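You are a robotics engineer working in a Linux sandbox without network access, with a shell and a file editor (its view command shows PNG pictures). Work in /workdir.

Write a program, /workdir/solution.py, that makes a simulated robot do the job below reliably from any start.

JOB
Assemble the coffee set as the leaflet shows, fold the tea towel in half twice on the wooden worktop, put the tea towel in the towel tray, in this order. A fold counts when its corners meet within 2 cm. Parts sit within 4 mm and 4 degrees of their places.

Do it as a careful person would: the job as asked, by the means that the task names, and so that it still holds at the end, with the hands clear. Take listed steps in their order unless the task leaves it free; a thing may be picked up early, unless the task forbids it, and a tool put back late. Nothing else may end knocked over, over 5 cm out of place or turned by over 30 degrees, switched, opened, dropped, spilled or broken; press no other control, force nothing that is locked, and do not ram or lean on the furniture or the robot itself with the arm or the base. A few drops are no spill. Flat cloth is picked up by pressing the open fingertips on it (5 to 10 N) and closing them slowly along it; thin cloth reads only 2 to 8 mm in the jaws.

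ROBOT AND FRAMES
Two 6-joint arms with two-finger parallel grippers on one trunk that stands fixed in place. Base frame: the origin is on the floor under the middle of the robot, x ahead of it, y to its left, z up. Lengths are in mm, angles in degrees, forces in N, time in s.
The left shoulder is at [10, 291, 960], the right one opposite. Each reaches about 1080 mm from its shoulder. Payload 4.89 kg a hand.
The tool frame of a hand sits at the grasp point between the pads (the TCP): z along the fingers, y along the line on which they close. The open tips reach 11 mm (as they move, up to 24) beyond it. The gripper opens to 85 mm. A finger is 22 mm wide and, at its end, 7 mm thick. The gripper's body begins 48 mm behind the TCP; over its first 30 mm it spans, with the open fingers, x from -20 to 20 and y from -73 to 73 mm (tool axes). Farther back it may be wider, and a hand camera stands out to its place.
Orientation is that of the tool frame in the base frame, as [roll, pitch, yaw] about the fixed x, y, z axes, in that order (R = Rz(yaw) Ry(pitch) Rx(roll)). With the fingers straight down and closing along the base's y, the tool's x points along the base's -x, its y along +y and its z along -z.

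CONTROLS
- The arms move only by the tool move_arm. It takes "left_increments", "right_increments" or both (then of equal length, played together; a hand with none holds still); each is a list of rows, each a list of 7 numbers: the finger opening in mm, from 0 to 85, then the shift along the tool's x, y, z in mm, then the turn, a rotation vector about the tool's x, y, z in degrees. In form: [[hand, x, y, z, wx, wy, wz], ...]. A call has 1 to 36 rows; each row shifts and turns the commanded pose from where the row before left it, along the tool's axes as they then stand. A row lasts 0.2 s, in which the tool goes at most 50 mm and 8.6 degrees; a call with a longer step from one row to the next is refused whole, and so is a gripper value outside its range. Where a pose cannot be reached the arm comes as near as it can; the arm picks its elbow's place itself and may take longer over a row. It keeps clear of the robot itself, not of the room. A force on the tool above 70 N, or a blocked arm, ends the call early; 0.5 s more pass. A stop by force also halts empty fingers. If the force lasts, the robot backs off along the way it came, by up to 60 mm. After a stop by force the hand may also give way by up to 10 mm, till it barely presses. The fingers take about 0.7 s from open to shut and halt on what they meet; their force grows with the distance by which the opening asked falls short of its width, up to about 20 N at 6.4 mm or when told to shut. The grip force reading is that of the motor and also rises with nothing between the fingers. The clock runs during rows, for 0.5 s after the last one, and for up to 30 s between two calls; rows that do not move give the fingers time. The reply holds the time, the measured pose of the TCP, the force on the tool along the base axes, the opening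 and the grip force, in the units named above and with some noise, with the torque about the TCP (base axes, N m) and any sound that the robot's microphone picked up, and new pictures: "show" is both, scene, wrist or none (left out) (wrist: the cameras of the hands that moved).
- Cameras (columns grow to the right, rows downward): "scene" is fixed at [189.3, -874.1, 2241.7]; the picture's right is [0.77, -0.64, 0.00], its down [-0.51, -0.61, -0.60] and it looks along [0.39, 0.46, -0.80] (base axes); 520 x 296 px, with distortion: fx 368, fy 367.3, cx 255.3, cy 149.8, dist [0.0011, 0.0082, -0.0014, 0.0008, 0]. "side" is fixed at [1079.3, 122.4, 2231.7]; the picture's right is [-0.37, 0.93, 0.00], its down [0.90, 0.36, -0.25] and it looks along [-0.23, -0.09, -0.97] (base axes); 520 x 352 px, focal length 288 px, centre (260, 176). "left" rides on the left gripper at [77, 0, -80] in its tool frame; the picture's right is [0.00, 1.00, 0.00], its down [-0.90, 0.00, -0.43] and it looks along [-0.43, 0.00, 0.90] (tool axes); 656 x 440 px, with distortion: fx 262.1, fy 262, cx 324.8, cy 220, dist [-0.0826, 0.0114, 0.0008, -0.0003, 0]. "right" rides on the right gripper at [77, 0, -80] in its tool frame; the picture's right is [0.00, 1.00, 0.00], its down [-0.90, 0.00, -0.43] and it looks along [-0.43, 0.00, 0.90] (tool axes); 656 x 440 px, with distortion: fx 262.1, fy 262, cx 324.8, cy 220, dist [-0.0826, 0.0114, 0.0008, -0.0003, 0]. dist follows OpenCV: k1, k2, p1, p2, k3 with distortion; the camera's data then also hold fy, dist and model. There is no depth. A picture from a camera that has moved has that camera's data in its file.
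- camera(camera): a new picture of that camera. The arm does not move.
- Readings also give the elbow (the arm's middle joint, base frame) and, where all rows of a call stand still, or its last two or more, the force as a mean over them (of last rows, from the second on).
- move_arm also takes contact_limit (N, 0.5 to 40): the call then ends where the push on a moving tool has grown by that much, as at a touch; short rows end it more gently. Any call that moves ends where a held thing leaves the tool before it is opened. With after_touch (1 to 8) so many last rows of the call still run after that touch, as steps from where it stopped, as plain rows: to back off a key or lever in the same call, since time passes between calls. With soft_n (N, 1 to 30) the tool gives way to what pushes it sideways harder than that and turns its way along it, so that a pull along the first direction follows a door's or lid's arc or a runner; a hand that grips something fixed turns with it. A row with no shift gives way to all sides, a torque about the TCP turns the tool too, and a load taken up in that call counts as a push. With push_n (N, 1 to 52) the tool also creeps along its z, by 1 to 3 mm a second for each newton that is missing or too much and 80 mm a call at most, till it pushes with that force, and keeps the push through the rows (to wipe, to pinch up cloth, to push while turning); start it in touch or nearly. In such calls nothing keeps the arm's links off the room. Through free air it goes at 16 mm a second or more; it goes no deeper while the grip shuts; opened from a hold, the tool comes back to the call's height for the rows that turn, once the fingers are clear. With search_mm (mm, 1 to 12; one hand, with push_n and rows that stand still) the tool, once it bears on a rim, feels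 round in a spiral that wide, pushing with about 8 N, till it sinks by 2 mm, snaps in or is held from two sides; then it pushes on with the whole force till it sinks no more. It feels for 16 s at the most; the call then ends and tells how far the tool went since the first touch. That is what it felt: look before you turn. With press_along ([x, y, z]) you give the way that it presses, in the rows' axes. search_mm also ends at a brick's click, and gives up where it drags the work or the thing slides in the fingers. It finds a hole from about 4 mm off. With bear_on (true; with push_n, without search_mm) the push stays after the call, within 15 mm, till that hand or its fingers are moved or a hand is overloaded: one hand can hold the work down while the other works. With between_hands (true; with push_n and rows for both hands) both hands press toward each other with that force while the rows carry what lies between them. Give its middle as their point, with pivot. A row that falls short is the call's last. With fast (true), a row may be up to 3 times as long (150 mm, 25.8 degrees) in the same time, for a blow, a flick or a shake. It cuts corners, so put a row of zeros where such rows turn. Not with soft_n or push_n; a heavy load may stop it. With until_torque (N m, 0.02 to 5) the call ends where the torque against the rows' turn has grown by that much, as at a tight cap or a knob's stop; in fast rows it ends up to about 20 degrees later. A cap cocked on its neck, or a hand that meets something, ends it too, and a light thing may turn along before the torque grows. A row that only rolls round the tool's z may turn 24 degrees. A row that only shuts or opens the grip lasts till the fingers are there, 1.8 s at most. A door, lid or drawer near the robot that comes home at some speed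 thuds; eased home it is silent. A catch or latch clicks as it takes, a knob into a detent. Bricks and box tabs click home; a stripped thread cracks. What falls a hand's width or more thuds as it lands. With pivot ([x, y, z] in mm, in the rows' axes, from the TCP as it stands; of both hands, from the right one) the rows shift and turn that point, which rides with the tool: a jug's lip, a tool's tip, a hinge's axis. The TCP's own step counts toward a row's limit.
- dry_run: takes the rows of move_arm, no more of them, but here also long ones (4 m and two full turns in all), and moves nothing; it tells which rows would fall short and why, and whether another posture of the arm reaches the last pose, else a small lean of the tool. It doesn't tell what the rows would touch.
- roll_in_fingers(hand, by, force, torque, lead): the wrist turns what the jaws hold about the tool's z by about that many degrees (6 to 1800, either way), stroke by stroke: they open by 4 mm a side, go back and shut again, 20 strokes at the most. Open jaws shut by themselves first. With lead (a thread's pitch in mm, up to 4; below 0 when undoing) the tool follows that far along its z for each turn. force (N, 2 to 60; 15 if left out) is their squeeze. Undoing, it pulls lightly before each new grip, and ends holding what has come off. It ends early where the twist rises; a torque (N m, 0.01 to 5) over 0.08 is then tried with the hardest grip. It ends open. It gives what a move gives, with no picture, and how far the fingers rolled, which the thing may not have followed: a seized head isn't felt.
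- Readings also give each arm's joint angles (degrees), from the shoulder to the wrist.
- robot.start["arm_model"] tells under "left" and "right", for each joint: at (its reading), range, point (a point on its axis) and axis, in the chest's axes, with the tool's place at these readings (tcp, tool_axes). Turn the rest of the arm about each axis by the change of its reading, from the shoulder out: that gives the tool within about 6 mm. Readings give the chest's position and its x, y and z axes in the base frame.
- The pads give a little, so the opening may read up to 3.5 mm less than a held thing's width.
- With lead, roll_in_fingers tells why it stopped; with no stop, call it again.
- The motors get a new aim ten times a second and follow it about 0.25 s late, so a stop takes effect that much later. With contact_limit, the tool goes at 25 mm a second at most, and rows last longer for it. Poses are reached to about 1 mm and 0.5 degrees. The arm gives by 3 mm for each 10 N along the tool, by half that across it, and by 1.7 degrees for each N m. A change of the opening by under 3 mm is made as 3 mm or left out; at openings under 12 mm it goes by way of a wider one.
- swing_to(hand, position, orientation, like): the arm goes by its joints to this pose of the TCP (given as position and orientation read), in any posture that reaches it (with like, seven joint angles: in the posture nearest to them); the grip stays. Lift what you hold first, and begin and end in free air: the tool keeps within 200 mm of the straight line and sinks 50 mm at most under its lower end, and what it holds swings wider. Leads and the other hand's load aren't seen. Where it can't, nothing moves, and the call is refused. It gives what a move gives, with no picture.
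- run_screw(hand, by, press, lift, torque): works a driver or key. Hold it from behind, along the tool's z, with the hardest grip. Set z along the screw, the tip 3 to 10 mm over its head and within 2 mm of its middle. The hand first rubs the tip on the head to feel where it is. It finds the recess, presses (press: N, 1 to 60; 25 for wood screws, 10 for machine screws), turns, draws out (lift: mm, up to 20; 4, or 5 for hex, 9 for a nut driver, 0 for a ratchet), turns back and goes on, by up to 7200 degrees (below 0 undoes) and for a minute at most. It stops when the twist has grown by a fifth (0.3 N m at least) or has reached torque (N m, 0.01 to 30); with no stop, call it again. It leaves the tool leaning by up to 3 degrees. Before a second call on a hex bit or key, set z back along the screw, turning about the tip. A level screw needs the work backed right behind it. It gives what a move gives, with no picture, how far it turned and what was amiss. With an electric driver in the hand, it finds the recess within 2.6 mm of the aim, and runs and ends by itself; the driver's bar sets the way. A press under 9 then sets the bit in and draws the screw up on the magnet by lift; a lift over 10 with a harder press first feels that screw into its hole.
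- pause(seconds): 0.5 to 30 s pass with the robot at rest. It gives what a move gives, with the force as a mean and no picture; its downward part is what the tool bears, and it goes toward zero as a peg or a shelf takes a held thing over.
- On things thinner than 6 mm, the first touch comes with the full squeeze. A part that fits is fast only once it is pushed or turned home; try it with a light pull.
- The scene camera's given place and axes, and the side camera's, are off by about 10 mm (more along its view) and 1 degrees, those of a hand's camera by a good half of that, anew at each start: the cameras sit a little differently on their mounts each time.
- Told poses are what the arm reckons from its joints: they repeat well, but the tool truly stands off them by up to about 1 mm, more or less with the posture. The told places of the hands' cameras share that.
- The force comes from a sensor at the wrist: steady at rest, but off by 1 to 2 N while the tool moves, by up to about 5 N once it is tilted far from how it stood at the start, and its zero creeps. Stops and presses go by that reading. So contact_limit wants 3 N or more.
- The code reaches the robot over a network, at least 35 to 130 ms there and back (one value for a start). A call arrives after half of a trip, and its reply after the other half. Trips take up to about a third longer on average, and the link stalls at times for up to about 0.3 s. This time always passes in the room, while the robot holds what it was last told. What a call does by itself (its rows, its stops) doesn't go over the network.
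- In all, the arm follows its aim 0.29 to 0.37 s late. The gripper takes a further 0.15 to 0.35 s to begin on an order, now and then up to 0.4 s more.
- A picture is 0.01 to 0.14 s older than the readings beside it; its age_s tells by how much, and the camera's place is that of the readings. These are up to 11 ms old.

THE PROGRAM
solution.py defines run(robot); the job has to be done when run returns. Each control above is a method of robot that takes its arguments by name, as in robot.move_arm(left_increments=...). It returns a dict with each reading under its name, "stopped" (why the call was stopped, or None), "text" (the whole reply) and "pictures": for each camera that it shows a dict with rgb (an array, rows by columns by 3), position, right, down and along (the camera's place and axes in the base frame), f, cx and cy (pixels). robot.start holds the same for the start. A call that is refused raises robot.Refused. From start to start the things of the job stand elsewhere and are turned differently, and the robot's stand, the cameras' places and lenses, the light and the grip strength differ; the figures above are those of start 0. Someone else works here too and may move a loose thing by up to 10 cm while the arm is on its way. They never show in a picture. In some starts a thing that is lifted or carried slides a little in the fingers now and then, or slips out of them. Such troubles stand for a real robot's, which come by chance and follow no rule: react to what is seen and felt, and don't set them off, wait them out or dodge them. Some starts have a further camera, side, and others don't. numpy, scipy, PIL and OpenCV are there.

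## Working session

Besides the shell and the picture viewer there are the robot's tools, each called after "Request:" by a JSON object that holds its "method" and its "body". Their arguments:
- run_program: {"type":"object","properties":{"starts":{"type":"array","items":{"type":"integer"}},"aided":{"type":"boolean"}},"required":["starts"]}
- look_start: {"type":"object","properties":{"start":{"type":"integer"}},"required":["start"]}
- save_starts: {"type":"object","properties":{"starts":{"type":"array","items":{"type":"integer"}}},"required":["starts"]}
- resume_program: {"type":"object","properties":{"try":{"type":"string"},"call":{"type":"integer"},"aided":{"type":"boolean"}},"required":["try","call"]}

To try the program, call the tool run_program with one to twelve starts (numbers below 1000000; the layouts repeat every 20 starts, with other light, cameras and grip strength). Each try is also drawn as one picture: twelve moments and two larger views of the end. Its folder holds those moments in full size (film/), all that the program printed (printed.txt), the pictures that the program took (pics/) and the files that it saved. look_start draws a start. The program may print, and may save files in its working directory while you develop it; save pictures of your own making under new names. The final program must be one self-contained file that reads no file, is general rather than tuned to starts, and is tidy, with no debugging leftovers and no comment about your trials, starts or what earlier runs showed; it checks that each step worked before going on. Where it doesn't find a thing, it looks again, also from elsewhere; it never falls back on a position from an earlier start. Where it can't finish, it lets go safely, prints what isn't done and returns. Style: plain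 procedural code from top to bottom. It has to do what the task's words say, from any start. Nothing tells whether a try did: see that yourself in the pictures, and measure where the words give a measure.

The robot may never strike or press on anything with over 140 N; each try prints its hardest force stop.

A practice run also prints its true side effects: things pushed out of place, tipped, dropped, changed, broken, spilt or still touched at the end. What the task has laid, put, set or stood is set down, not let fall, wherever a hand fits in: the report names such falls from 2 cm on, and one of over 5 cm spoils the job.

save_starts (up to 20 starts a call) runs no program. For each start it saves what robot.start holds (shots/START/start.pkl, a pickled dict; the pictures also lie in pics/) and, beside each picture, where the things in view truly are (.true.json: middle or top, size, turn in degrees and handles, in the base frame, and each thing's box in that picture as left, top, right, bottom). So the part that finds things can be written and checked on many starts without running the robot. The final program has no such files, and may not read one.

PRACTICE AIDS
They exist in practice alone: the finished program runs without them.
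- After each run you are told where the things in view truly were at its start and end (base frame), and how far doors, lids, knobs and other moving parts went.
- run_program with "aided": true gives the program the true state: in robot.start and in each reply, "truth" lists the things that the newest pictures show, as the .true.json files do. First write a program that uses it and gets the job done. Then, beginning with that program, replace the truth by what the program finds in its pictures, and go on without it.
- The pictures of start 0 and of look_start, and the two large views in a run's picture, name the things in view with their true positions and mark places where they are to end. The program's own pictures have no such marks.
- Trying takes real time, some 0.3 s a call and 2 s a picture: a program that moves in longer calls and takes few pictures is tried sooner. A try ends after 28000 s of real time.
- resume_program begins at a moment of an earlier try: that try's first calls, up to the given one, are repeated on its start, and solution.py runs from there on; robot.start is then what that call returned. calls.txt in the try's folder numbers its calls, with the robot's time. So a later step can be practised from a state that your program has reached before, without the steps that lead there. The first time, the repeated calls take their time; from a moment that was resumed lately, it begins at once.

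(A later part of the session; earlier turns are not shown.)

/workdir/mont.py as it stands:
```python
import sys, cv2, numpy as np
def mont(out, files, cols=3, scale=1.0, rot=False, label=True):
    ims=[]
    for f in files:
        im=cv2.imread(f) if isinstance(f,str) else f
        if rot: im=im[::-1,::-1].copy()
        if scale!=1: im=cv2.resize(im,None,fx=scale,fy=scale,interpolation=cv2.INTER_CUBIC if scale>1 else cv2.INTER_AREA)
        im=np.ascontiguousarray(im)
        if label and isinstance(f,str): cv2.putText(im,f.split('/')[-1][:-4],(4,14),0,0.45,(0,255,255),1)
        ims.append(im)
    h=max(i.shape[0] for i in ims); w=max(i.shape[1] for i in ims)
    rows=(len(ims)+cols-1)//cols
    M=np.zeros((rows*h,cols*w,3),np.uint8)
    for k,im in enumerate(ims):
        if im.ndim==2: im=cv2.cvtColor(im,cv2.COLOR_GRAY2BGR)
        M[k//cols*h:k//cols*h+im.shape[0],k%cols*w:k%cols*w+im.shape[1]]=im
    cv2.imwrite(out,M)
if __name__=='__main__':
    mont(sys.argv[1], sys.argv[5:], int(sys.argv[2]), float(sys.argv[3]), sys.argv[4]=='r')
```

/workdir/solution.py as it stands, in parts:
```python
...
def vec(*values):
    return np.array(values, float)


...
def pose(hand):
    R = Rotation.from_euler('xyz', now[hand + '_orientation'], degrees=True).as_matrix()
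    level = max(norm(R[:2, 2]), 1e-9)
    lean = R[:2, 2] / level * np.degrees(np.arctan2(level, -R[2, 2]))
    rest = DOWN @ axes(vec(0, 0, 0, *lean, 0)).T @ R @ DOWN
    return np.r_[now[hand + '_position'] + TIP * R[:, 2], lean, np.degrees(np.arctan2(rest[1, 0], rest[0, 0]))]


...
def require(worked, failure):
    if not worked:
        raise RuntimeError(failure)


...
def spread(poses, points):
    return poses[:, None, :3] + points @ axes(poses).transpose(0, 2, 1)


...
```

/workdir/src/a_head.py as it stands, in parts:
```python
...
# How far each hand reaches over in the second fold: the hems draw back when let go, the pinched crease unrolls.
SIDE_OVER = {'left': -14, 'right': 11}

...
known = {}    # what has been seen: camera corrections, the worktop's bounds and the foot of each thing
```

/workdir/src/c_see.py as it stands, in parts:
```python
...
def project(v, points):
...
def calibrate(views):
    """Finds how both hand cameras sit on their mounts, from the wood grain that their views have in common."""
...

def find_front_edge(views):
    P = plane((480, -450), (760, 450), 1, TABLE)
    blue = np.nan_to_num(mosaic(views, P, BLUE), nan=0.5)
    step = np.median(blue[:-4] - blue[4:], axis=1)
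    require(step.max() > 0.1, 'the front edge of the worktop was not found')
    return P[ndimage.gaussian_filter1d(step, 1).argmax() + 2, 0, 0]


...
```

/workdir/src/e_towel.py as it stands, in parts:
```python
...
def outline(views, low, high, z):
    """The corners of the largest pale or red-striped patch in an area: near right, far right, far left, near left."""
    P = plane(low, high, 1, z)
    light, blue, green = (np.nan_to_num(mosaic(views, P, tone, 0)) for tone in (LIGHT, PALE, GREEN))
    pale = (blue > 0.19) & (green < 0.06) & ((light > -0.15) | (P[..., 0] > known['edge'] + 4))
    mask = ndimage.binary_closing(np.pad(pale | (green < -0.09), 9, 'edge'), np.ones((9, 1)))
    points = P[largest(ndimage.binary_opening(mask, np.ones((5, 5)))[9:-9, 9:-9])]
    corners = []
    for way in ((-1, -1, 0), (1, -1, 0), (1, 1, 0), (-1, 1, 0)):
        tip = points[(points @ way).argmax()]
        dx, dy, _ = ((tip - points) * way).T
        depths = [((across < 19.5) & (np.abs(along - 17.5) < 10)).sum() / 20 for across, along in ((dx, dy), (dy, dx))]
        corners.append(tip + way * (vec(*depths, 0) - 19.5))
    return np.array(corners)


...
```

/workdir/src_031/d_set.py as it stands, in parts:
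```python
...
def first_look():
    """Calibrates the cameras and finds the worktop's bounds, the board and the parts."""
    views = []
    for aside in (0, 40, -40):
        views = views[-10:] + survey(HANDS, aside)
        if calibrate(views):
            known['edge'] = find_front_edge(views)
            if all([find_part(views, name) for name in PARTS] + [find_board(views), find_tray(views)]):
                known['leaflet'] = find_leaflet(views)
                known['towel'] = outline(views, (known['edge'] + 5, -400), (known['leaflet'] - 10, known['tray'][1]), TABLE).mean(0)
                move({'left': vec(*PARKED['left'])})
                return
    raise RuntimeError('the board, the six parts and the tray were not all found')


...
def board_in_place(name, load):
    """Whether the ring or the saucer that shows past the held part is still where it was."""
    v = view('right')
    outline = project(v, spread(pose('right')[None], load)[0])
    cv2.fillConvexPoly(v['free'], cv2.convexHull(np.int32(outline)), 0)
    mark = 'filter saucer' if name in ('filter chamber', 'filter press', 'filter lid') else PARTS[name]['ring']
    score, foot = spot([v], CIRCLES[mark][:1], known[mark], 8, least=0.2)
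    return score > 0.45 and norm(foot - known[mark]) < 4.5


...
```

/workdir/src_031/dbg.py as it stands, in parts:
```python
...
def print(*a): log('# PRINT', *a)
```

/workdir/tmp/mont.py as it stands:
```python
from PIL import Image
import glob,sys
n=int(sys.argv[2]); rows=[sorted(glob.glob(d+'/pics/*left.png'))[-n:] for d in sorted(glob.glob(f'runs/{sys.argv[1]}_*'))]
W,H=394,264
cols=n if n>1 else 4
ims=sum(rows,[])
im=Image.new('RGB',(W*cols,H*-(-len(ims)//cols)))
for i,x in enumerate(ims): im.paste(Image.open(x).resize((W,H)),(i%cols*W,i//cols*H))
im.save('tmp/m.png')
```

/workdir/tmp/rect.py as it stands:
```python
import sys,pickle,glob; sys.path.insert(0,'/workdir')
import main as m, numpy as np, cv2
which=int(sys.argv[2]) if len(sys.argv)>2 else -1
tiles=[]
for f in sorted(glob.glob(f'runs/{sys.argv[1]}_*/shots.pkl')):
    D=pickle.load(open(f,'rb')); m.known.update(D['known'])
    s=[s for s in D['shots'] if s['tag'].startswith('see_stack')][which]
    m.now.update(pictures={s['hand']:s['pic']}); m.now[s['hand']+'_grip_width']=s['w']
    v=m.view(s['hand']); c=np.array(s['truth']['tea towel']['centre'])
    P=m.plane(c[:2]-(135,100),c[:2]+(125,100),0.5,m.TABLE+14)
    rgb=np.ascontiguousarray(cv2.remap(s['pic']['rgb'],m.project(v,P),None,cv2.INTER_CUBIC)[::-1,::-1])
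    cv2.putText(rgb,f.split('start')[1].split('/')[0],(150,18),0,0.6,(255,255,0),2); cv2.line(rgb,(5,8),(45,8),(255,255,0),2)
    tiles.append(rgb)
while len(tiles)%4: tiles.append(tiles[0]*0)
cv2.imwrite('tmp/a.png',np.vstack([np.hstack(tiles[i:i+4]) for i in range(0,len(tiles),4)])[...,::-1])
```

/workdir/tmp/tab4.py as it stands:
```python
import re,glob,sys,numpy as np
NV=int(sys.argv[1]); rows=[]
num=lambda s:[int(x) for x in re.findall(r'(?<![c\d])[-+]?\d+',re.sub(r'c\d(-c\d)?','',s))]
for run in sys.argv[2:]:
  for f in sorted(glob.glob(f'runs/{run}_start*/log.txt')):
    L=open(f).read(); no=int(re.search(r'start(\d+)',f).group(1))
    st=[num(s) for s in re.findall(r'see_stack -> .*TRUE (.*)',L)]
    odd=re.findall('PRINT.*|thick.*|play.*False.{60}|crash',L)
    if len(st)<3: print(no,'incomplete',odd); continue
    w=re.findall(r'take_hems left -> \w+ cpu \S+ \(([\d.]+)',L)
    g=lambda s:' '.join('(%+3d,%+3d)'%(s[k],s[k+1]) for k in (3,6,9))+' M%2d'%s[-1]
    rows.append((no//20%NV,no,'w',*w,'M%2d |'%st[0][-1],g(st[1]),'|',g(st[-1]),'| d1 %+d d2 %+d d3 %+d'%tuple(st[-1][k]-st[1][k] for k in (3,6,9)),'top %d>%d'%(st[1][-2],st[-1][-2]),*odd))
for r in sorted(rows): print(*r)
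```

```bash
cd /workdir && python3 tmp/tab4.py 1 064; grep -h -E "PRINT|crash|  play|look_again|thick" runs/064_*/log.txt | cut -c1-200 | head -40; python3 tmp/mont.py 064 12
```

```text
0 2121 w 3.3 M10 | ( +3, -6) ( -6, -1) ( -5, -7) M10 | ( +6, -5) ( +2, +0) ( +9, -2) M 9 | d1 +3 d2 +8 d3 +14 top 24>24
0 2123 w 3.9 M 9 | ( +4, -9) ( +3, +0) ( +5, -4) M10 | ( +6, -8) ( +5, -1) (+15, +0) M15 | d1 +2 d2 +2 d3 +10 top 23>26
0 2124 w 3.6 M 8 | ( +4, -6) ( -3, +0) ( +1, -3) M 9 | ( +6, -4) ( +5, +2) (+13, +1) M13 | d1 +2 d2 +8 d3 +12 top 23>24
0 2125 w 4.0 M 6 | ( +2,-10) ( +0, -4) ( +2, -8) M10 | ( +4, -9) ( +6, -4) (+13, -7) M15 | d1 +2 d2 +6 d3 +11 top 25>28
0 2127 w 4.2 M 7 | ( +4, -5) ( -1, -6) ( +3, -9) M 9 | ( +5, -6) ( +3, -7) (+12, -7) M14 | d1 +1 d2 +4 d3 +9 top 22>23 thick ['left'] 4.2
0 2128 w 4.0 M 8 | ( +4, -7) ( +4, +1) ( +6, -3) M 8 | ( +8, -7) (+10, +1) (+16, +0) M16 | d1 +4 d2 +6 d3 +10 top 21>23
0 2129 w 3.1 M15 | ( +3, +0) ( -9, +9) ( -6, +1) M15 | ( +6, -1) ( -2, +9) ( +7, +6) M13 | d1 +3 d2 +7 d3 +13 top 25>26
0 2131 w 4.0 M 8 | ( +3, -4) ( +4, +5) ( +8, -1) M 9 | ( +4, -4) ( +7, +4) (+16, +3) M16 | d1 +1 d2 +3 d3 +8 top 20>24
0 2133 w 4.0 M10 | ( +2, -4) ( +4, +4) ( +5, -3) M 8 | ( +5, -4) ( +9, +4) (+14, +0) M14 | d1 +3 d2 +5 d3 +9 top 22>26
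0 2136 w 3.7 M10 | ( +4, -5) ( -2, +3) ( +2, +0) M10 | ( +5, -5) ( +4, +3) (+12, +3) M12 | d1 +1 d2 +6 d3 +10 top 22>22
0 2138 w 3.9 M 5 | ( +4, -5) ( +0, -1) ( +3, -4) M 6 | ( +6, -4) ( +8, -1) (+17, +0) M17 | d1 +2 d2 +8 d3 +14 top 19>23 play set_down filter press False stopped in row 11 (right hand): the held thing left the too
0 2139 w 3.5 M12 | ( +3, -3) ( -8, +4) ( -5, +0) M13 | ( +8, -2) ( +1, +5) (+10, +5) M11 | d1 +5 d2 +9 d3 +15 top 20>22
  36.1   play pick tasting glass True None ('right', '[ 684.9 -168.9  943.2    0.3   -0.1   -0. ]', 'to', '[ 685.  -168.5  943.2    0.     0.     0. ]', 'F', [0.1, 0.0, -0.4], 'w', 80.1)
  55.5   play pick filter saucer True None ('right', '[ 814.2 -483.1  903.     0.    -0.    39.9]', 'to', '[ 814.  -482.5  902.9    0.     0.    40. ]', 'F', [0.1, 0.5, 0.0], 'w', 85.2)
  73.8   play pick filter chamber True None ('right', '[ 874.2 -137.4  932.5    2.3   -0.3   -0.2]', 'to', '[ 874.6 -137.   932.     2.     0.     0. ]', 'F', [0.4, 0.5, 0.0], 'w', 74.4)
  94.1   play pick filter press True None ('right', '[ 677.3 -425.9  941.2   -0.3    0.1   -0.3]', 'to', '[ 677. -426.  941.    0.    0.    0.]', 'F', [-0.1, 0.4, 0.4], 'w', 36.0)
 118.7   play pick filter lid True None ('right', '[ 600.7 -232.4  926.4    0.1    0.2    0.2]', 'to', '[ 601.  -232.5  926.     0.     0.     0. ]', 'F', [0.5, 0.0, -0.2], 'w', 38.4)
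 139.4   play pick milk pot True None ('right', '[ 695.4 -352.   922.6    1.8    0.1   -0.1]', 'to', '[ 695.6 -352.   922.3    2.     0.     0. ]', 'F', [0.4, 0.4, -0.1], 'w', 58.5)
 217.9   play take_hems right True None ('right', '[572.7 276.  913.6  88.4   0.1  90.2]', 'to', '[572.  275.4 913.   88.    0.   90. ]', 'F', [-2.2, -5.1, 0.4], 'w', 50.4)
 294.5   play take_hems left True None ('left', '[571.7  27.5 913.4  88.2   0.  -90.1]', 'to', '[572.   27.3 913.   88.    0.  -90. ]', 'F', [2.9, -0.2, 4.6], 'w', 60.3)
 319.4   play  True None ('left', '[693.3 507.5 930.8  29.9  -0.7 -91.1]', 'to', '[693.3 507.1 930.   30.   -0.5 -90.9]', 'F', [1.5, -0.4, 1.4], 'w', 3.3)
  35.5   play pick tasting glass True None ('right', '[868.4 -96.2 943.5   4.1   0.4  10.2]', 'to', '[868.3 -95.4 943.2   3.9   0.7  10. ]', 'F', [-0.2, 0.0, 0.2], 'w', 80.1)
  79.4   play pick filter saucer True None ('right', '[ 650.7 -369.7  902.3   -0.1   -0.3   -0.1]', 'to', '[ 650.5 -369.5  902.9    0.     0.     0. ]', 'F', [0.0, 0.4, 0.1], 'w', 84.8)
  97.0   play pick filter chamber True None ('right', '[ 810.6 -205.3  932.8    0.3   -0.1    9.8]', 'to', '[ 810.5 -205.5  932.     0.     0.    10. ]', 'F', [-0.4, 0.3, -0.4], 'w', 74.5)
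 117.5   play pick filter press True None ('right', '[ 875.  -299.8  941.2   -0.    -0.    -0.1]', 'to', '[ 875.  -299.5  941.     0.     0.     0. ]', 'F', [-0.4, 0.8, 0.1], 'w', 36.1)
 142.0   play pick filter lid True None ('right', '[ 718.  -151.9  925.5    0.2    0.2   -0.1]', 'to', '[ 718. -152.  926.    0.    0.    0.]', 'F', [-0.3, 0.8, 0.4], 'w', 38.1)
 163.7   play pick milk pot True None ('right', '[ 780.  -290.9  922.6    1.9    0.2   -0.3]', 'to', '[ 780.1 -291.5  922.3    2.     0.     0. ]', 'F', [-0.6, 0.5, 0.0], 'w', 58.5)
 238.7   play take_hems right True None ('right', '[571.1 275.8 913.5  88.2  -0.1  89.7]', 'to', '[571.  275.5 913.   88.    0.   90. ]', 'F', [-2.1, 0.5, -0.6], 'w', 50.4)
 314.2   play take_hems left True None ('left', '[570.8  21.4 913.5  88.   -0.6 -90.4]', 'to', '[571.   21.9 913.   88.    0.  -90. ]', 'F', [-1.4, -4.3, 1.5], 'w', 60.5)
 340.1   play  True None ('left', '[782.6 513.1 929.6  29.9   2.2 -86.6]', 'to', '[782.8 512.5 930.   29.9   1.9 -86.4]', 'F', [-0.8, -1.7, 0.4], 'w', 3.6)
  35.9   play pick tasting glass True None ('right', '[ 889.3 -249.2  942.9   -0.3    0.    -0.2]', 'to', '[ 889.5 -249.5  943.2    0.     0.     0. ]', 'F', [0.1, 0.2, 0.2], 'w', 80.4)
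  54.1   play pick filter saucer True None ('right', '[ 841.8 -479.4  902.9    0.1   -0.6    0.1]', 'to', '[ 842.  -479.   902.9    0.     0.     0. ]', 'F', [0.0, 0.3, 0.3], 'w', 85.1)
  72.0   play pick filter chamber True None ('right', '[ 886.8 -138.7  932.3    3.8    0.1   -0.1]', 'to', '[ 886.8 -138.5  932.     4.     0.     0. ]', 'F', [-0.1, 0.6, 0.3], 'w', 74.5)
  92.6   play pick filter press True None ('right', '[ 649.3 -427.8  940.3   -0.1   -0.     0.1]', 'to', '[ 649.5 -428.   941.     0.     0.     0. ]', 'F', [0.2, 0.2, 0.3], 'w', 35.6)
 115.5   play pick filter lid True None ('right', '[ 695.5 -190.6  926.1   -0.1    0.3   -0. ]', 'to', '[ 695.5 -190.5  926.     0.     0.     0. ]', 'F', [-0.2, 0.0, 0.4], 'w', 38.4)
 153.1   play pick milk pot True None ('right', '[ 672.9 -326.1  921.9   -0.1    0.1   -0. ]', 'to', '[ 673.  -326.   922.3    0.     0.     0. ]', 'F', [0.0, 0.3, 0.2], 'w', 58.0)
 244.7   play take_hems right True None ('right', '[572.5 276.  913.9  88.2   0.5  90.4]', 'to', '[572.  275.9 913.   88.    0.   90. ]', 'F', [-2.8, 0.3, 5.3], 'w', 50.1)
 321.1   play take_hems left True None ('left', '[571.8  26.5 913.5  87.8  -0.  -89.9]', 'to', '[572.   26.2 913.   88.    0.  -90. ]', 'F', [-1.4, 0.6, -1.1], 'w', 60.5)
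 345.6   play  True None ('left', '[743.7 457.8 928.8  29.9  -0.5 -90.9]', 'to', '[743.6 458.1 930.   30.   -0.5 -90.9]', 'F', [0.4, 0.2, -0.6], 'w', 3.6)
  34.7   play pick tasting glass True None ('right', '[ 830.2 -256.8  942.6   -0.     0.1    0.2]', 'to', '[ 830.5 -256.5  943.2    0.     0.     0. ]', 'F', [-0.3, 0.4, 0.4], 'w', 80.0)
  55.7 # look_again [tasting glass,filter saucer,filter chamber,filter press,filter lid,milk pot] -> None cpu 3.1 
  65.8   play pick tasting glass True None ('right', '[ 884.1 -290.3  943.3   -0.2    0.1  -60.1]', 'to', '[ 884.5 -291.   943.2    0.     0.   -60. ]', 'F', [-0.4, 0.0, 0.4], 'w', 80.0)
  84.3   play pick filter saucer True None ('right', '[ 741.1 -406.7  903.3   -0.2    0.    -0.1]', 'to', '[ 741.5 -407.   902.9    0.     0.     0. ]', 'F', [-0.1, -0.1, 0.1], 'w', 85.2)
 101.8   play pick filter chamber True None ('right', '[ 880.5 -356.3  932.3   -0.1    0.    -0.2]', 'to', '[ 880. -356.  932.    0.    0.    0.]', 'F', [0.1, 0.6, 0.1], 'w', 74.4)
 121.4   play pick filter press True None ('right', '[ 879.1 -473.1  941.1    0.1   -0.1    0.3]', 'to', '[ 879.5 -473.   941.     0.     0.     0. ]', 'F', [-0.2, 0.1, 0.4], 'w', 36.0)
 145.8   play pick filter lid True None ('right', '[ 630.7 -370.1  925.8   -0.    -0.2   -0.1]', 'to', '[ 631. -370.  926.    0.    0.    0.]', 'F', [-0.3, 0.1, 0.2], 'w', 38.4)
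 164.2   play pick milk pot True None ('right', '[ 640.6 -143.9  922.3    1.8   -0.    -0.1]', 'to', '[ 640.6 -143.5  922.3    2.     0.     0. ]', 'F', [-0.4, -0.3, -0.1], 'w', 58.3)
 237.8   play take_hems right True None ('right', '[573.6 332.2 913.4  88.1   0.   89.8]', 'to', '[573.  332.4 913.   88.    0.   90. ]', 'F', [1.7, 1.7, -1.3], 'w', 50.5)
 311.6   play take_hems left True None ('left', '[573.2  79.9 912.6  87.8  -0.1 -90.6]', 'to', '[573.  79. 913.  88.   0. -90.]', 'F', [-3.7, 0.1, 3.0], 'w', 60.1)
 335.0   play  True None ('left', '[683.3 525.7 930.1  29.5  -3.2 -95.8]', 'to', '[683.7 525.9 930.   29.8  -3.1 -95.9]', 'F', [-1.3, -0.7, 0.5], 'w', 4.0)
  35.4   play pick tasting glass True None ('right', '[ 895.3 -133.   943.3    7.8    0.2    0. ]', 'to', '[ 895.2 -133.   943.2    8.     0.     0. ]', 'F', [-0.1, 0.3, -0.2], 'w', 80.2)
  55.5   play pick filter saucer True None ('right', '[ 898.3 -447.3  903.4    0.    -0.     0.1]', 'to', '[ 898.  -447.5  902.9    0.     0.     0. ]', 'F', [0.4, 0.3, -0.2], 'w', 85.1)
```

```bash
cd /workdir && for d in runs/064_*; do echo $d; grep -h -E "see_towel|see_stack|take_hems left" $d/log.txt | sed -e 's/.*TRUE/  /' | tail -n +3 | cut -c1-120; done | head -90; grep -h -E "look_again|PRINT|crash|False" runs/064_*/log.txt | cut -c1-160
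```

```text
runs/064_start2121
   c0(-15,-112,-12) c1(+3,+3,6) c3(-13,290,-2) c2-c3(-1,-2,10) top 16 MAX 4
   c0(-9,-107,-14) c1(-2,+2,3) c2(-6,-7,2) c3(-1,-7,9) top 25 MAX 10
   c0(39,86,1) c1(+3,-6,12) c2(-6,-1,12) c3(-5,-7,18) top 24 MAX 10
 294.5   play take_hems left True None ('left', '[571.7  27.5 913.4  88.2   0.  -90.1]', 'to', '[572.   27.3 913.   88. 
   c0(-16,86,-2) c1(+2,-7,11) c2(-7,-2,11) c3(-5,-7,17) top 24 MAX 10')
   c0(96,565,5) c1(+6,-5,16) c2(+2,+0,16) c3(+9,-2,22) top 24 MAX 9
runs/064_start2123
   c0(-13,-110,-10) c1(+8,+2,9) c3(-12,291,-3) c2-c3(-3,-1,9) top 16 MAX 8
   c0(-9,-118,-8) c1(+5,+5,9) c2(-4,+4,7) c3(+1,+4,14) top 24 MAX 9
   c0(29,76,1) c1(+4,-9,11) c2(+3,+0,13) c3(+5,-4,18) top 23 MAX 10
 314.2   play take_hems left True None ('left', '[570.8  21.4 913.5  88.   -0.6 -90.4]', 'to', '[571.   21.9 913.   88. 
   c0(-24,75,-3) c1(+4,-8,9) c2(+4,+1,11) c3(+6,-3,17) top 23 MAX 9')
   c0(178,564,5) c1(+6,-8,16) c2(+5,-1,15) c3(+15,+0,20) top 26 MAX 15
runs/064_start2124
   c0(-12,-113,-5) c1(+6,+4,9) c3(-15,288,-4) c2-c3(+0,+0,9) top 16 MAX 7
   c0(-10,-111,-9) c1(+0,+4,6) c2(-6,-2,6) c3(-3,+0,11) top 23 MAX 8
   c0(36,84,1) c1(+4,-6,12) c2(-3,+0,13) c3(+1,-3,18) top 23 MAX 9
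 321.1   play take_hems left True None ('left', '[571.8  26.5 913.5  87.8  -0.  -89.9]', 'to', '[572.   26.2 913.   88. 
   c0(-19,83,-2) c1(+3,-5,11) c2(-3,+1,12) c3(+1,-2,18) top 23 MAX 8')
   c0(144,514,5) c1(+6,-4,16) c2(+5,+2,16) c3(+13,+1,22) top 24 MAX 13
runs/064_start2125
   c0(-16,-53,-10) c1(+9,+2,10) c3(-12,348,0) c2-c3(-1,-2,12) top 16 MAX 9
   c0(-11,-59,-13) c1(+1,+2,6) c2(-4,-1,5) c3(+0,+0,12) top 26 MAX 6
   c0(33,140,1) c1(+2,-10,12) c2(+0,-4,13) c3(+2,-8,17) top 25 MAX 10
 311.6   play take_hems left True None ('left', '[573.2  79.9 912.6  87.8  -0.1 -90.6]', 'to', '[573.  79. 913.  88.   0
   c0(-23,139,-2) c1(+2,-9,11) c2(-1,-3,12) c3(+2,-7,17) top 24 MAX 9')
   c0(85,588,5) c1(+4,-9,17) c2(+6,-4,17) c3(+13,-7,22) top 28 MAX 15
runs/064_start2127
   c0(-17,-111,-14) c1(+4,+2,5) c3(-11,289,0) c2-c3(-1,-1,12) top 16 MAX 4
   c0(-9,-114,-12) c1(-3,+3,4) c2(-1,-2,5) c3(+3,+0,11) top 23 MAX 7
   c0(29,84,1) c1(+4,-5,11) c2(-1,-6,12) c3(+3,-9,15) top 22 MAX 9
 302.6   play take_hems left True None ('left', '[572.5  22.8 913.9  88.3   0.3 -89.7]', 'to', '[572.   23.3 913.   88. 
   c0(-22,84,-1) c1(+3,-5,10) c2(-2,-6,10) c3(+2,-9,15) top 21 MAX 9')
   c0(85,575,5) c1(+5,-6,15) c2(+3,-7,17) c3(+12,-7,21) top 23 MAX 14
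runs/064_start2128
   c0(-15,-111,-11) c1(+6,+2,7) c3(-13,291,-2) c2-c3(-2,-2,10) top 16 MAX 6
   c0(-9,-118,-9) c1(+1,+5,7) c2(-6,+5,5) c3(-2,+5,12) top 21 MAX 8
   c0(28,77,1) c1(+4,-7,11) c2(+4,+1,14) c3(+6,-3,19) top 21 MAX 8
 284.1   play take_hems left True None ('left', '[572.7  20.8 913.6  88.   -0.3 -90. ]', 'to', '[572.   21.1 913.   88. 
   c0(-24,77,-3) c1(+3,-8,10) c2(+3,+1,13) c3(+5,-3,18) top 20 MAX 9')
   c0(72,573,5) c1(+8,-7,16) c2(+10,+1,17) c3(+16,+0,22) top 23 MAX 16
runs/064_start2129
   c0(-13,-113,-7) c1(+7,+1,9) c3(-11,289,-4) c2-c3(-10,-3,3) top 15 MAX 10
   c0(-5,-111,0) c1(+1,+4,9) c2(-8,-8,7) c3(+0,-7,13) top 26 MAX 15
   c0(38,67,1) c1(+3,+0,8) c2(-9,+9,5) c3(-6,+1,13) top 25 MAX 15
 287.5   play take_hems left True None ('left', '[622.2  19.4 912.5  87.8   0.  -90.1]', 'to', '[622.   18.9 913.   88. 
   c0(-16,66,-2) c1(+3,+0,6) c2(-8,+9,1) c3(-6,+2,12) top 21 MAX 14')
   c0(88,505,5) c1(+6,-1,15) c2(-2,+9,11) c3(+7,+6,20) top 26 MAX 13
runs/064_start2131
   c0(-13,-111,-11) c1(+5,+1,7) c3(-12,291,-3) c2-c3(-6,-3,8) top 15 MAX 7
   c0(-7,-123,-4) c1(+2,+3,10) c2(-6,+4,7) c3(+0,+6,14) top 21 MAX 8
   c0(24,71,1) c1(+3,-4,11) c2(+4,+5,12) c3(+8,-1,17) top 20 MAX 9
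 291.8   play take_hems left True None ('left', '[622.8  17.8 913.1  87.8   0.  -90.1]', 'to', '[622.   17.9 913.   88. 
   c0(-27,71,-6) c1(+1,-3,6) c2(+3,+6,6) c3(+6,+1,14) top 20 MAX 9')
   c0(153,526,5) c1(+4,-4,16) c2(+7,+4,12) c3(+16,+3,19) top 24 MAX 16
runs/064_start2133
   c0(-14,-92,-6) c1(+8,+3,9) c3(-16,310,-6) c2-c3(-6,-2,4) top 16 MAX 9
   c0(-10,-99,-7) c1(-1,+4,7) c2(-9,+5,8) c3(+0,+4,11) top 23 MAX 10
   c0(29,95,1) c1(+2,-4,11) c2(+4,+4,15) c3(+5,-3,15) top 22 MAX 8
 309.3   play take_hems left True None ('left', '[573.2  42.1 912.4  87.9  -0.5 -90.4]', 'to', '[573.   42.1 913.   88. 
   c0(-26,95,-5) c1(+2,-4,8) c2(+3,+4,12) c3(+4,-3,15) top 21 MAX 8')
   c0(130,560,5) c1(+5,-4,16) c2(+9,+4,20) c3(+14,+0,20) top 26 MAX 14
runs/064_start2136
   c0(-12,-113,-4) c1(+10,+3,11) c3(-15,289,-2) c2-c3(-1,-2,10) top 16 MAX 10
   c0(-12,-109,-7) c1(+3,+4,8) c2(-5,-2,6) c3(-3,+0,14) top 23 MAX 10
   c0(39,83,1) c1(+4,-5,10) c2(-2,+3,10) c3(+2,+0,18) top 22 MAX 10
 298.3   play take_hems left True None ('left', '[573.4  23.5 913.5  88.1  -0.5 -90.1]', 'to', '[573.   23.8 913.   88. 
   c0(-21,84,-3) c1(+3,-5,9) c2(-3,+3,8) c3(+0,+1,17) top 22 MAX 10')
   c0(120,586,5) c1(+5,-5,15) c2(+4,+3,14) c3(+12,+3,22) top 22 MAX 12
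runs/064_start2138
   c0(-13,-113,-5) c1(+8,+4,10) c3(-15,289,-4) c2-c3(+0,+0,8) top 16 MAX 9
   c0(-12,-113,-10) c1(+0,+4,5) c2(-4,+1,6) c3(-1,+3,11) top 20 MAX 5
   c0(36,85,1) c1(+4,-5,11) c2(+0,-1,13) c3(+3,-4,17) top 19 MAX 6
 320.8   play take_hems left True None ('left', '[573.4  23.9 913.9  88.    0.2 -89.9]', 'to', '[573.  24. 913.  88.   0
   c0(-23,84,-3) c1(+3,-5,10) c2(-1,-1,12) c3(+3,-2,16) top 19 MAX 6')
   c0(97,571,5) c1(+6,-4,16) c2(+8,-1,18) c3(+17,+0,21) top 23 MAX 17
runs/064_start2139
   c0(-12,-63,-7) c1(+6,+3,8) c3(-14,339,-5) c2-c3(-2,+0,6) top 16 MAX 7
   c0(-9,-55,-12) c1(-3,+3,2) c2(-9,-7,-3) c3(-7,-7,6) top 22 MAX 12
   c0(42,133,1) c1(+3,-3,11) c2(-8,+4,9) c3(-5,+0,16) top 20 MAX 13
 286.1   play take_hems left True None ('left', '[571.   78.7 913.4  88.1   0.3 -89.8]', 'to', '[571.   78.1 913.   88. 
   c0(-14,134,0) c1(+3,-3,10) c2(-8,+4,9) c3(-4,+1,16) top 20 MAX 13')
   c0(129,669,5) c1(+8,-2,16) c2(+1,+5,14) c3(+10,+5,22) top 22 MAX 11
  55.7 # look_again [tasting glass,filter saucer,filter chamber,filter press,filter lid,milk pot] -> None cpu 3.1 
 215.3 # pinch [left] 24 -> False cpu 0.0 [0.0]
 135.8 # look_again [filter lid,milk pot] -> None cpu 1.2 
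  97.1   play set_down filter press False stopped in row 11 (right hand): the held thing left the tool; the commanded pose is now the measured one ('right', '[ 
  99.2 # put filter press -> False cpu 0.0 
 116.8 # look_again [filter press,filter lid,milk pot] -> None cpu 1.5 
```

View /workdir/tmp/m.png

```text
read_image /workdir/tmp/m.png failed: ret.returncode=1, ret.stderr=b'convert: the picture is 4728x3168 pixels; each side may be at most 4096\n'
```

```bash
cd /workdir && cat tmp/mont.py; python3 tmp/mont.py 064 12 && python3 -c "
from PIL import Image
im=Image.open('tmp/m.png'); print(im.size); im.resize((im.width*2//5, im.height*2//5), Image.LANCZOS).save('tmp/m2.png')"; python3 tmp/rect.py 064 -1
```

```text
from PIL import Image
import glob,sys
n=int(sys.argv[2]); rows=[sorted(glob.glob(d+'/pics/*left.png'))[-n:] for d in sorted(glob.glob(f'runs/{sys.argv[1]}_*'))]
W,H=394,264
cols=n if n>1 else 4
ims=sum(rows,[])
im=Image.new('RGB',(W*cols,H*-(-len(ims)//cols)))
for i,x in enumerate(ims): im.paste(Image.open(x).resize((W,H)),(i%cols*W,i//cols*H))
im.save('tmp/m.png')
(4728, 3168)
```

View /workdir/tmp/a.png

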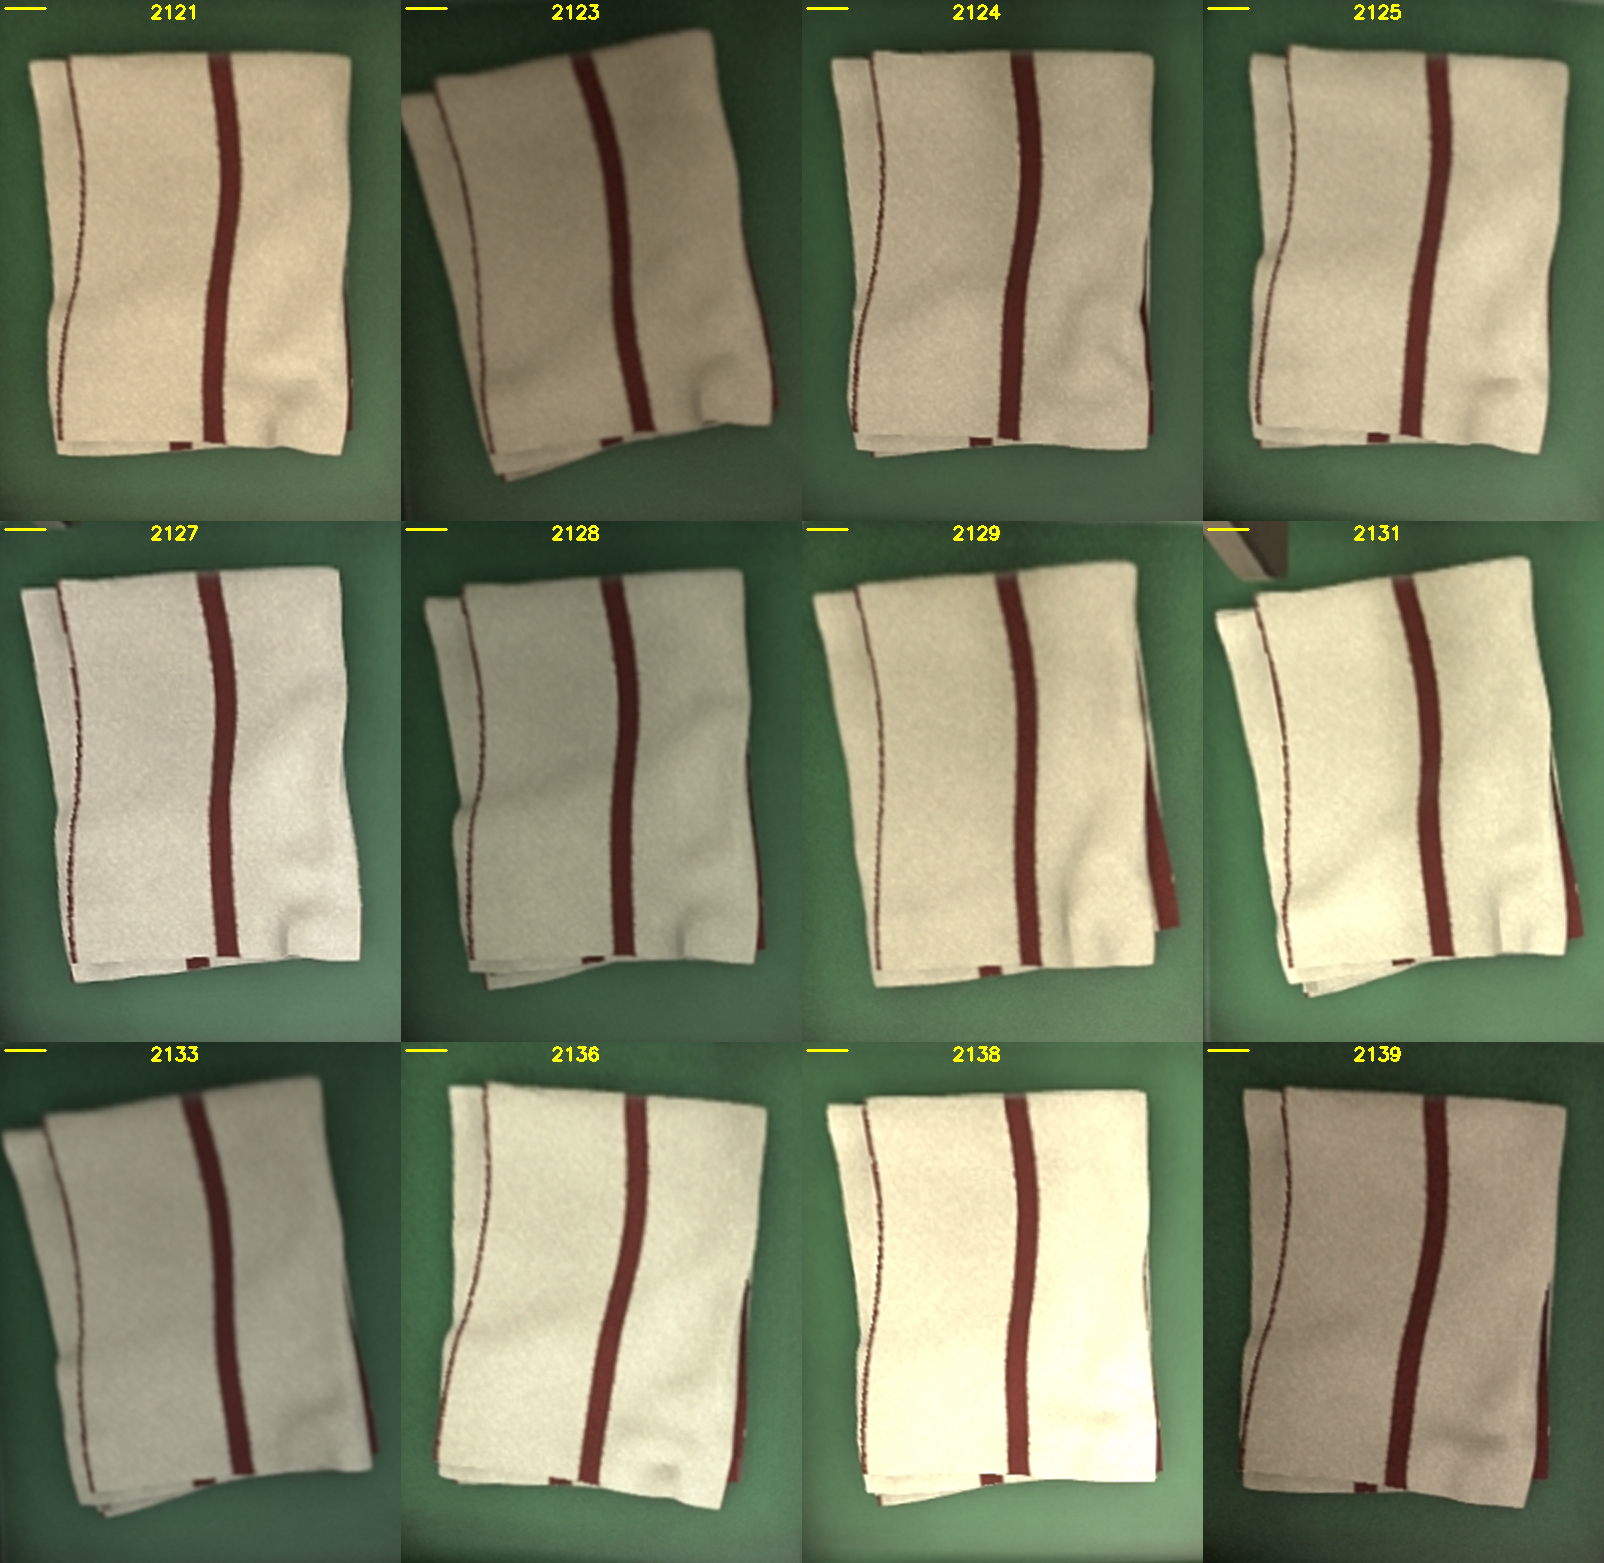

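```bash
cd /workdir && python3 - <<'E'
def sub(p, pairs):
    s=open(p).read()
    for a,b in pairs:
        assert s.count(a)==1,(p,a,s.count(a))
        s=s.replace(a,b)
    open(p,'w').write(s)
sub('src/a_head.py',[("{'left': -14, 'right': 11}","{'left': -19, 'right': 12}")])
sub('src/e_towel.py',[("""        depths = [((across < 19.5) & (np.abs(along - 17.5) < 10)).sum() / 20 for across, along in ((dx, dy), (dy, dx))]
        corners.append(tip + way * (vec(*depths, 0) - 19.5))""","""        filled = [((across < 19.5) & (np.abs(along - 17.5) < 10)).sum() / 20 for across, along in ((dx, dy), (dy, dx))]
        corners.append(tip + way * (vec(*filled, 0) - 19.5))""")])
sub('src/d_set.py',[("""    outline = project(v, spread(pose('right')[None], load)[0])
    cv2.fillConvexPoly(v['free'], cv2.convexHull(np.int32(outline)), 0)""","""    hidden = project(v, spread(pose('right')[None], load)[0])
    cv2.fillConvexPoly(v['free'], cv2.convexHull(np.int32(hidden)), 0)"""),
("""        if calibrate(views):
            known['edge'] = find_front_edge(views)
            if all(""","""        if calibrate(views) and find_front_edge(views):
            if all("""),
("'the board, the six parts and the tray were not all found'","'the worktop, the board, the six parts and the tray were not all found'")])
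sub('src/c_see.py',[("""def find_front_edge(views):
    P =""","""def find_front_edge(views):
    \"\"\"Looks for the line where the wood begins and notes its x.\"\"\"
    P ="""),
("""    require(step.max() > 0.1, 'the front edge of the worktop was not found')
    return P[ndimage.gaussian_filter1d(step, 1).argmax() + 2, 0, 0]
""","""    known['edge'] = P[ndimage.gaussian_filter1d(step, 1).argmax() + 2, 0, 0]
    return step.max() > 0.1
""")])
E
./mk.sh && python3 -m pyflakes solution.py; awk 'length>130' solution.py; grep -n -i -E "truth|debug|trial|open\(|pickle" solution.py; cp solution.py cand_065.py
```

```text
1005 main.py
            found = [(P[r, c], P[r, c] + vec(*shift * cell, 0), firm) for r, c, shift, firm in matches(flat[i], flat[j], half, span)]
                known['towel'] = outline(views, (known['edge'] + 5, -400), (known['leaflet'] - 10, known['tray'][1]), TABLE).mean(0)
        corners = outline([view(hand) for hand in HANDS], (known['edge'] - 45, y - 330), (known['leaflet'] - 10, y + 330), TABLE + z)
    move({'left': reachable('left', viewpoint(point[0] - height / 4, point[1], TABLE + height, 0, 0))}, grip=85, rest=2, show='wrist')
    arc = np.c_[(across - ASIDE * along) * (1 - np.cos(np.pi * s)) / 2 + (7 + 105 * np.sin(np.pi * s)) * (0, 0, 1), s * (35, 0, 0)]
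    down = [np.r_[known['tray'] + x * heading(turn) + OFF_CENTRE * heading(turn + 90) + (0, 0, z), lean * heading(turn)[:2], turn - 90]
python3.13: No module named pyflakes
```

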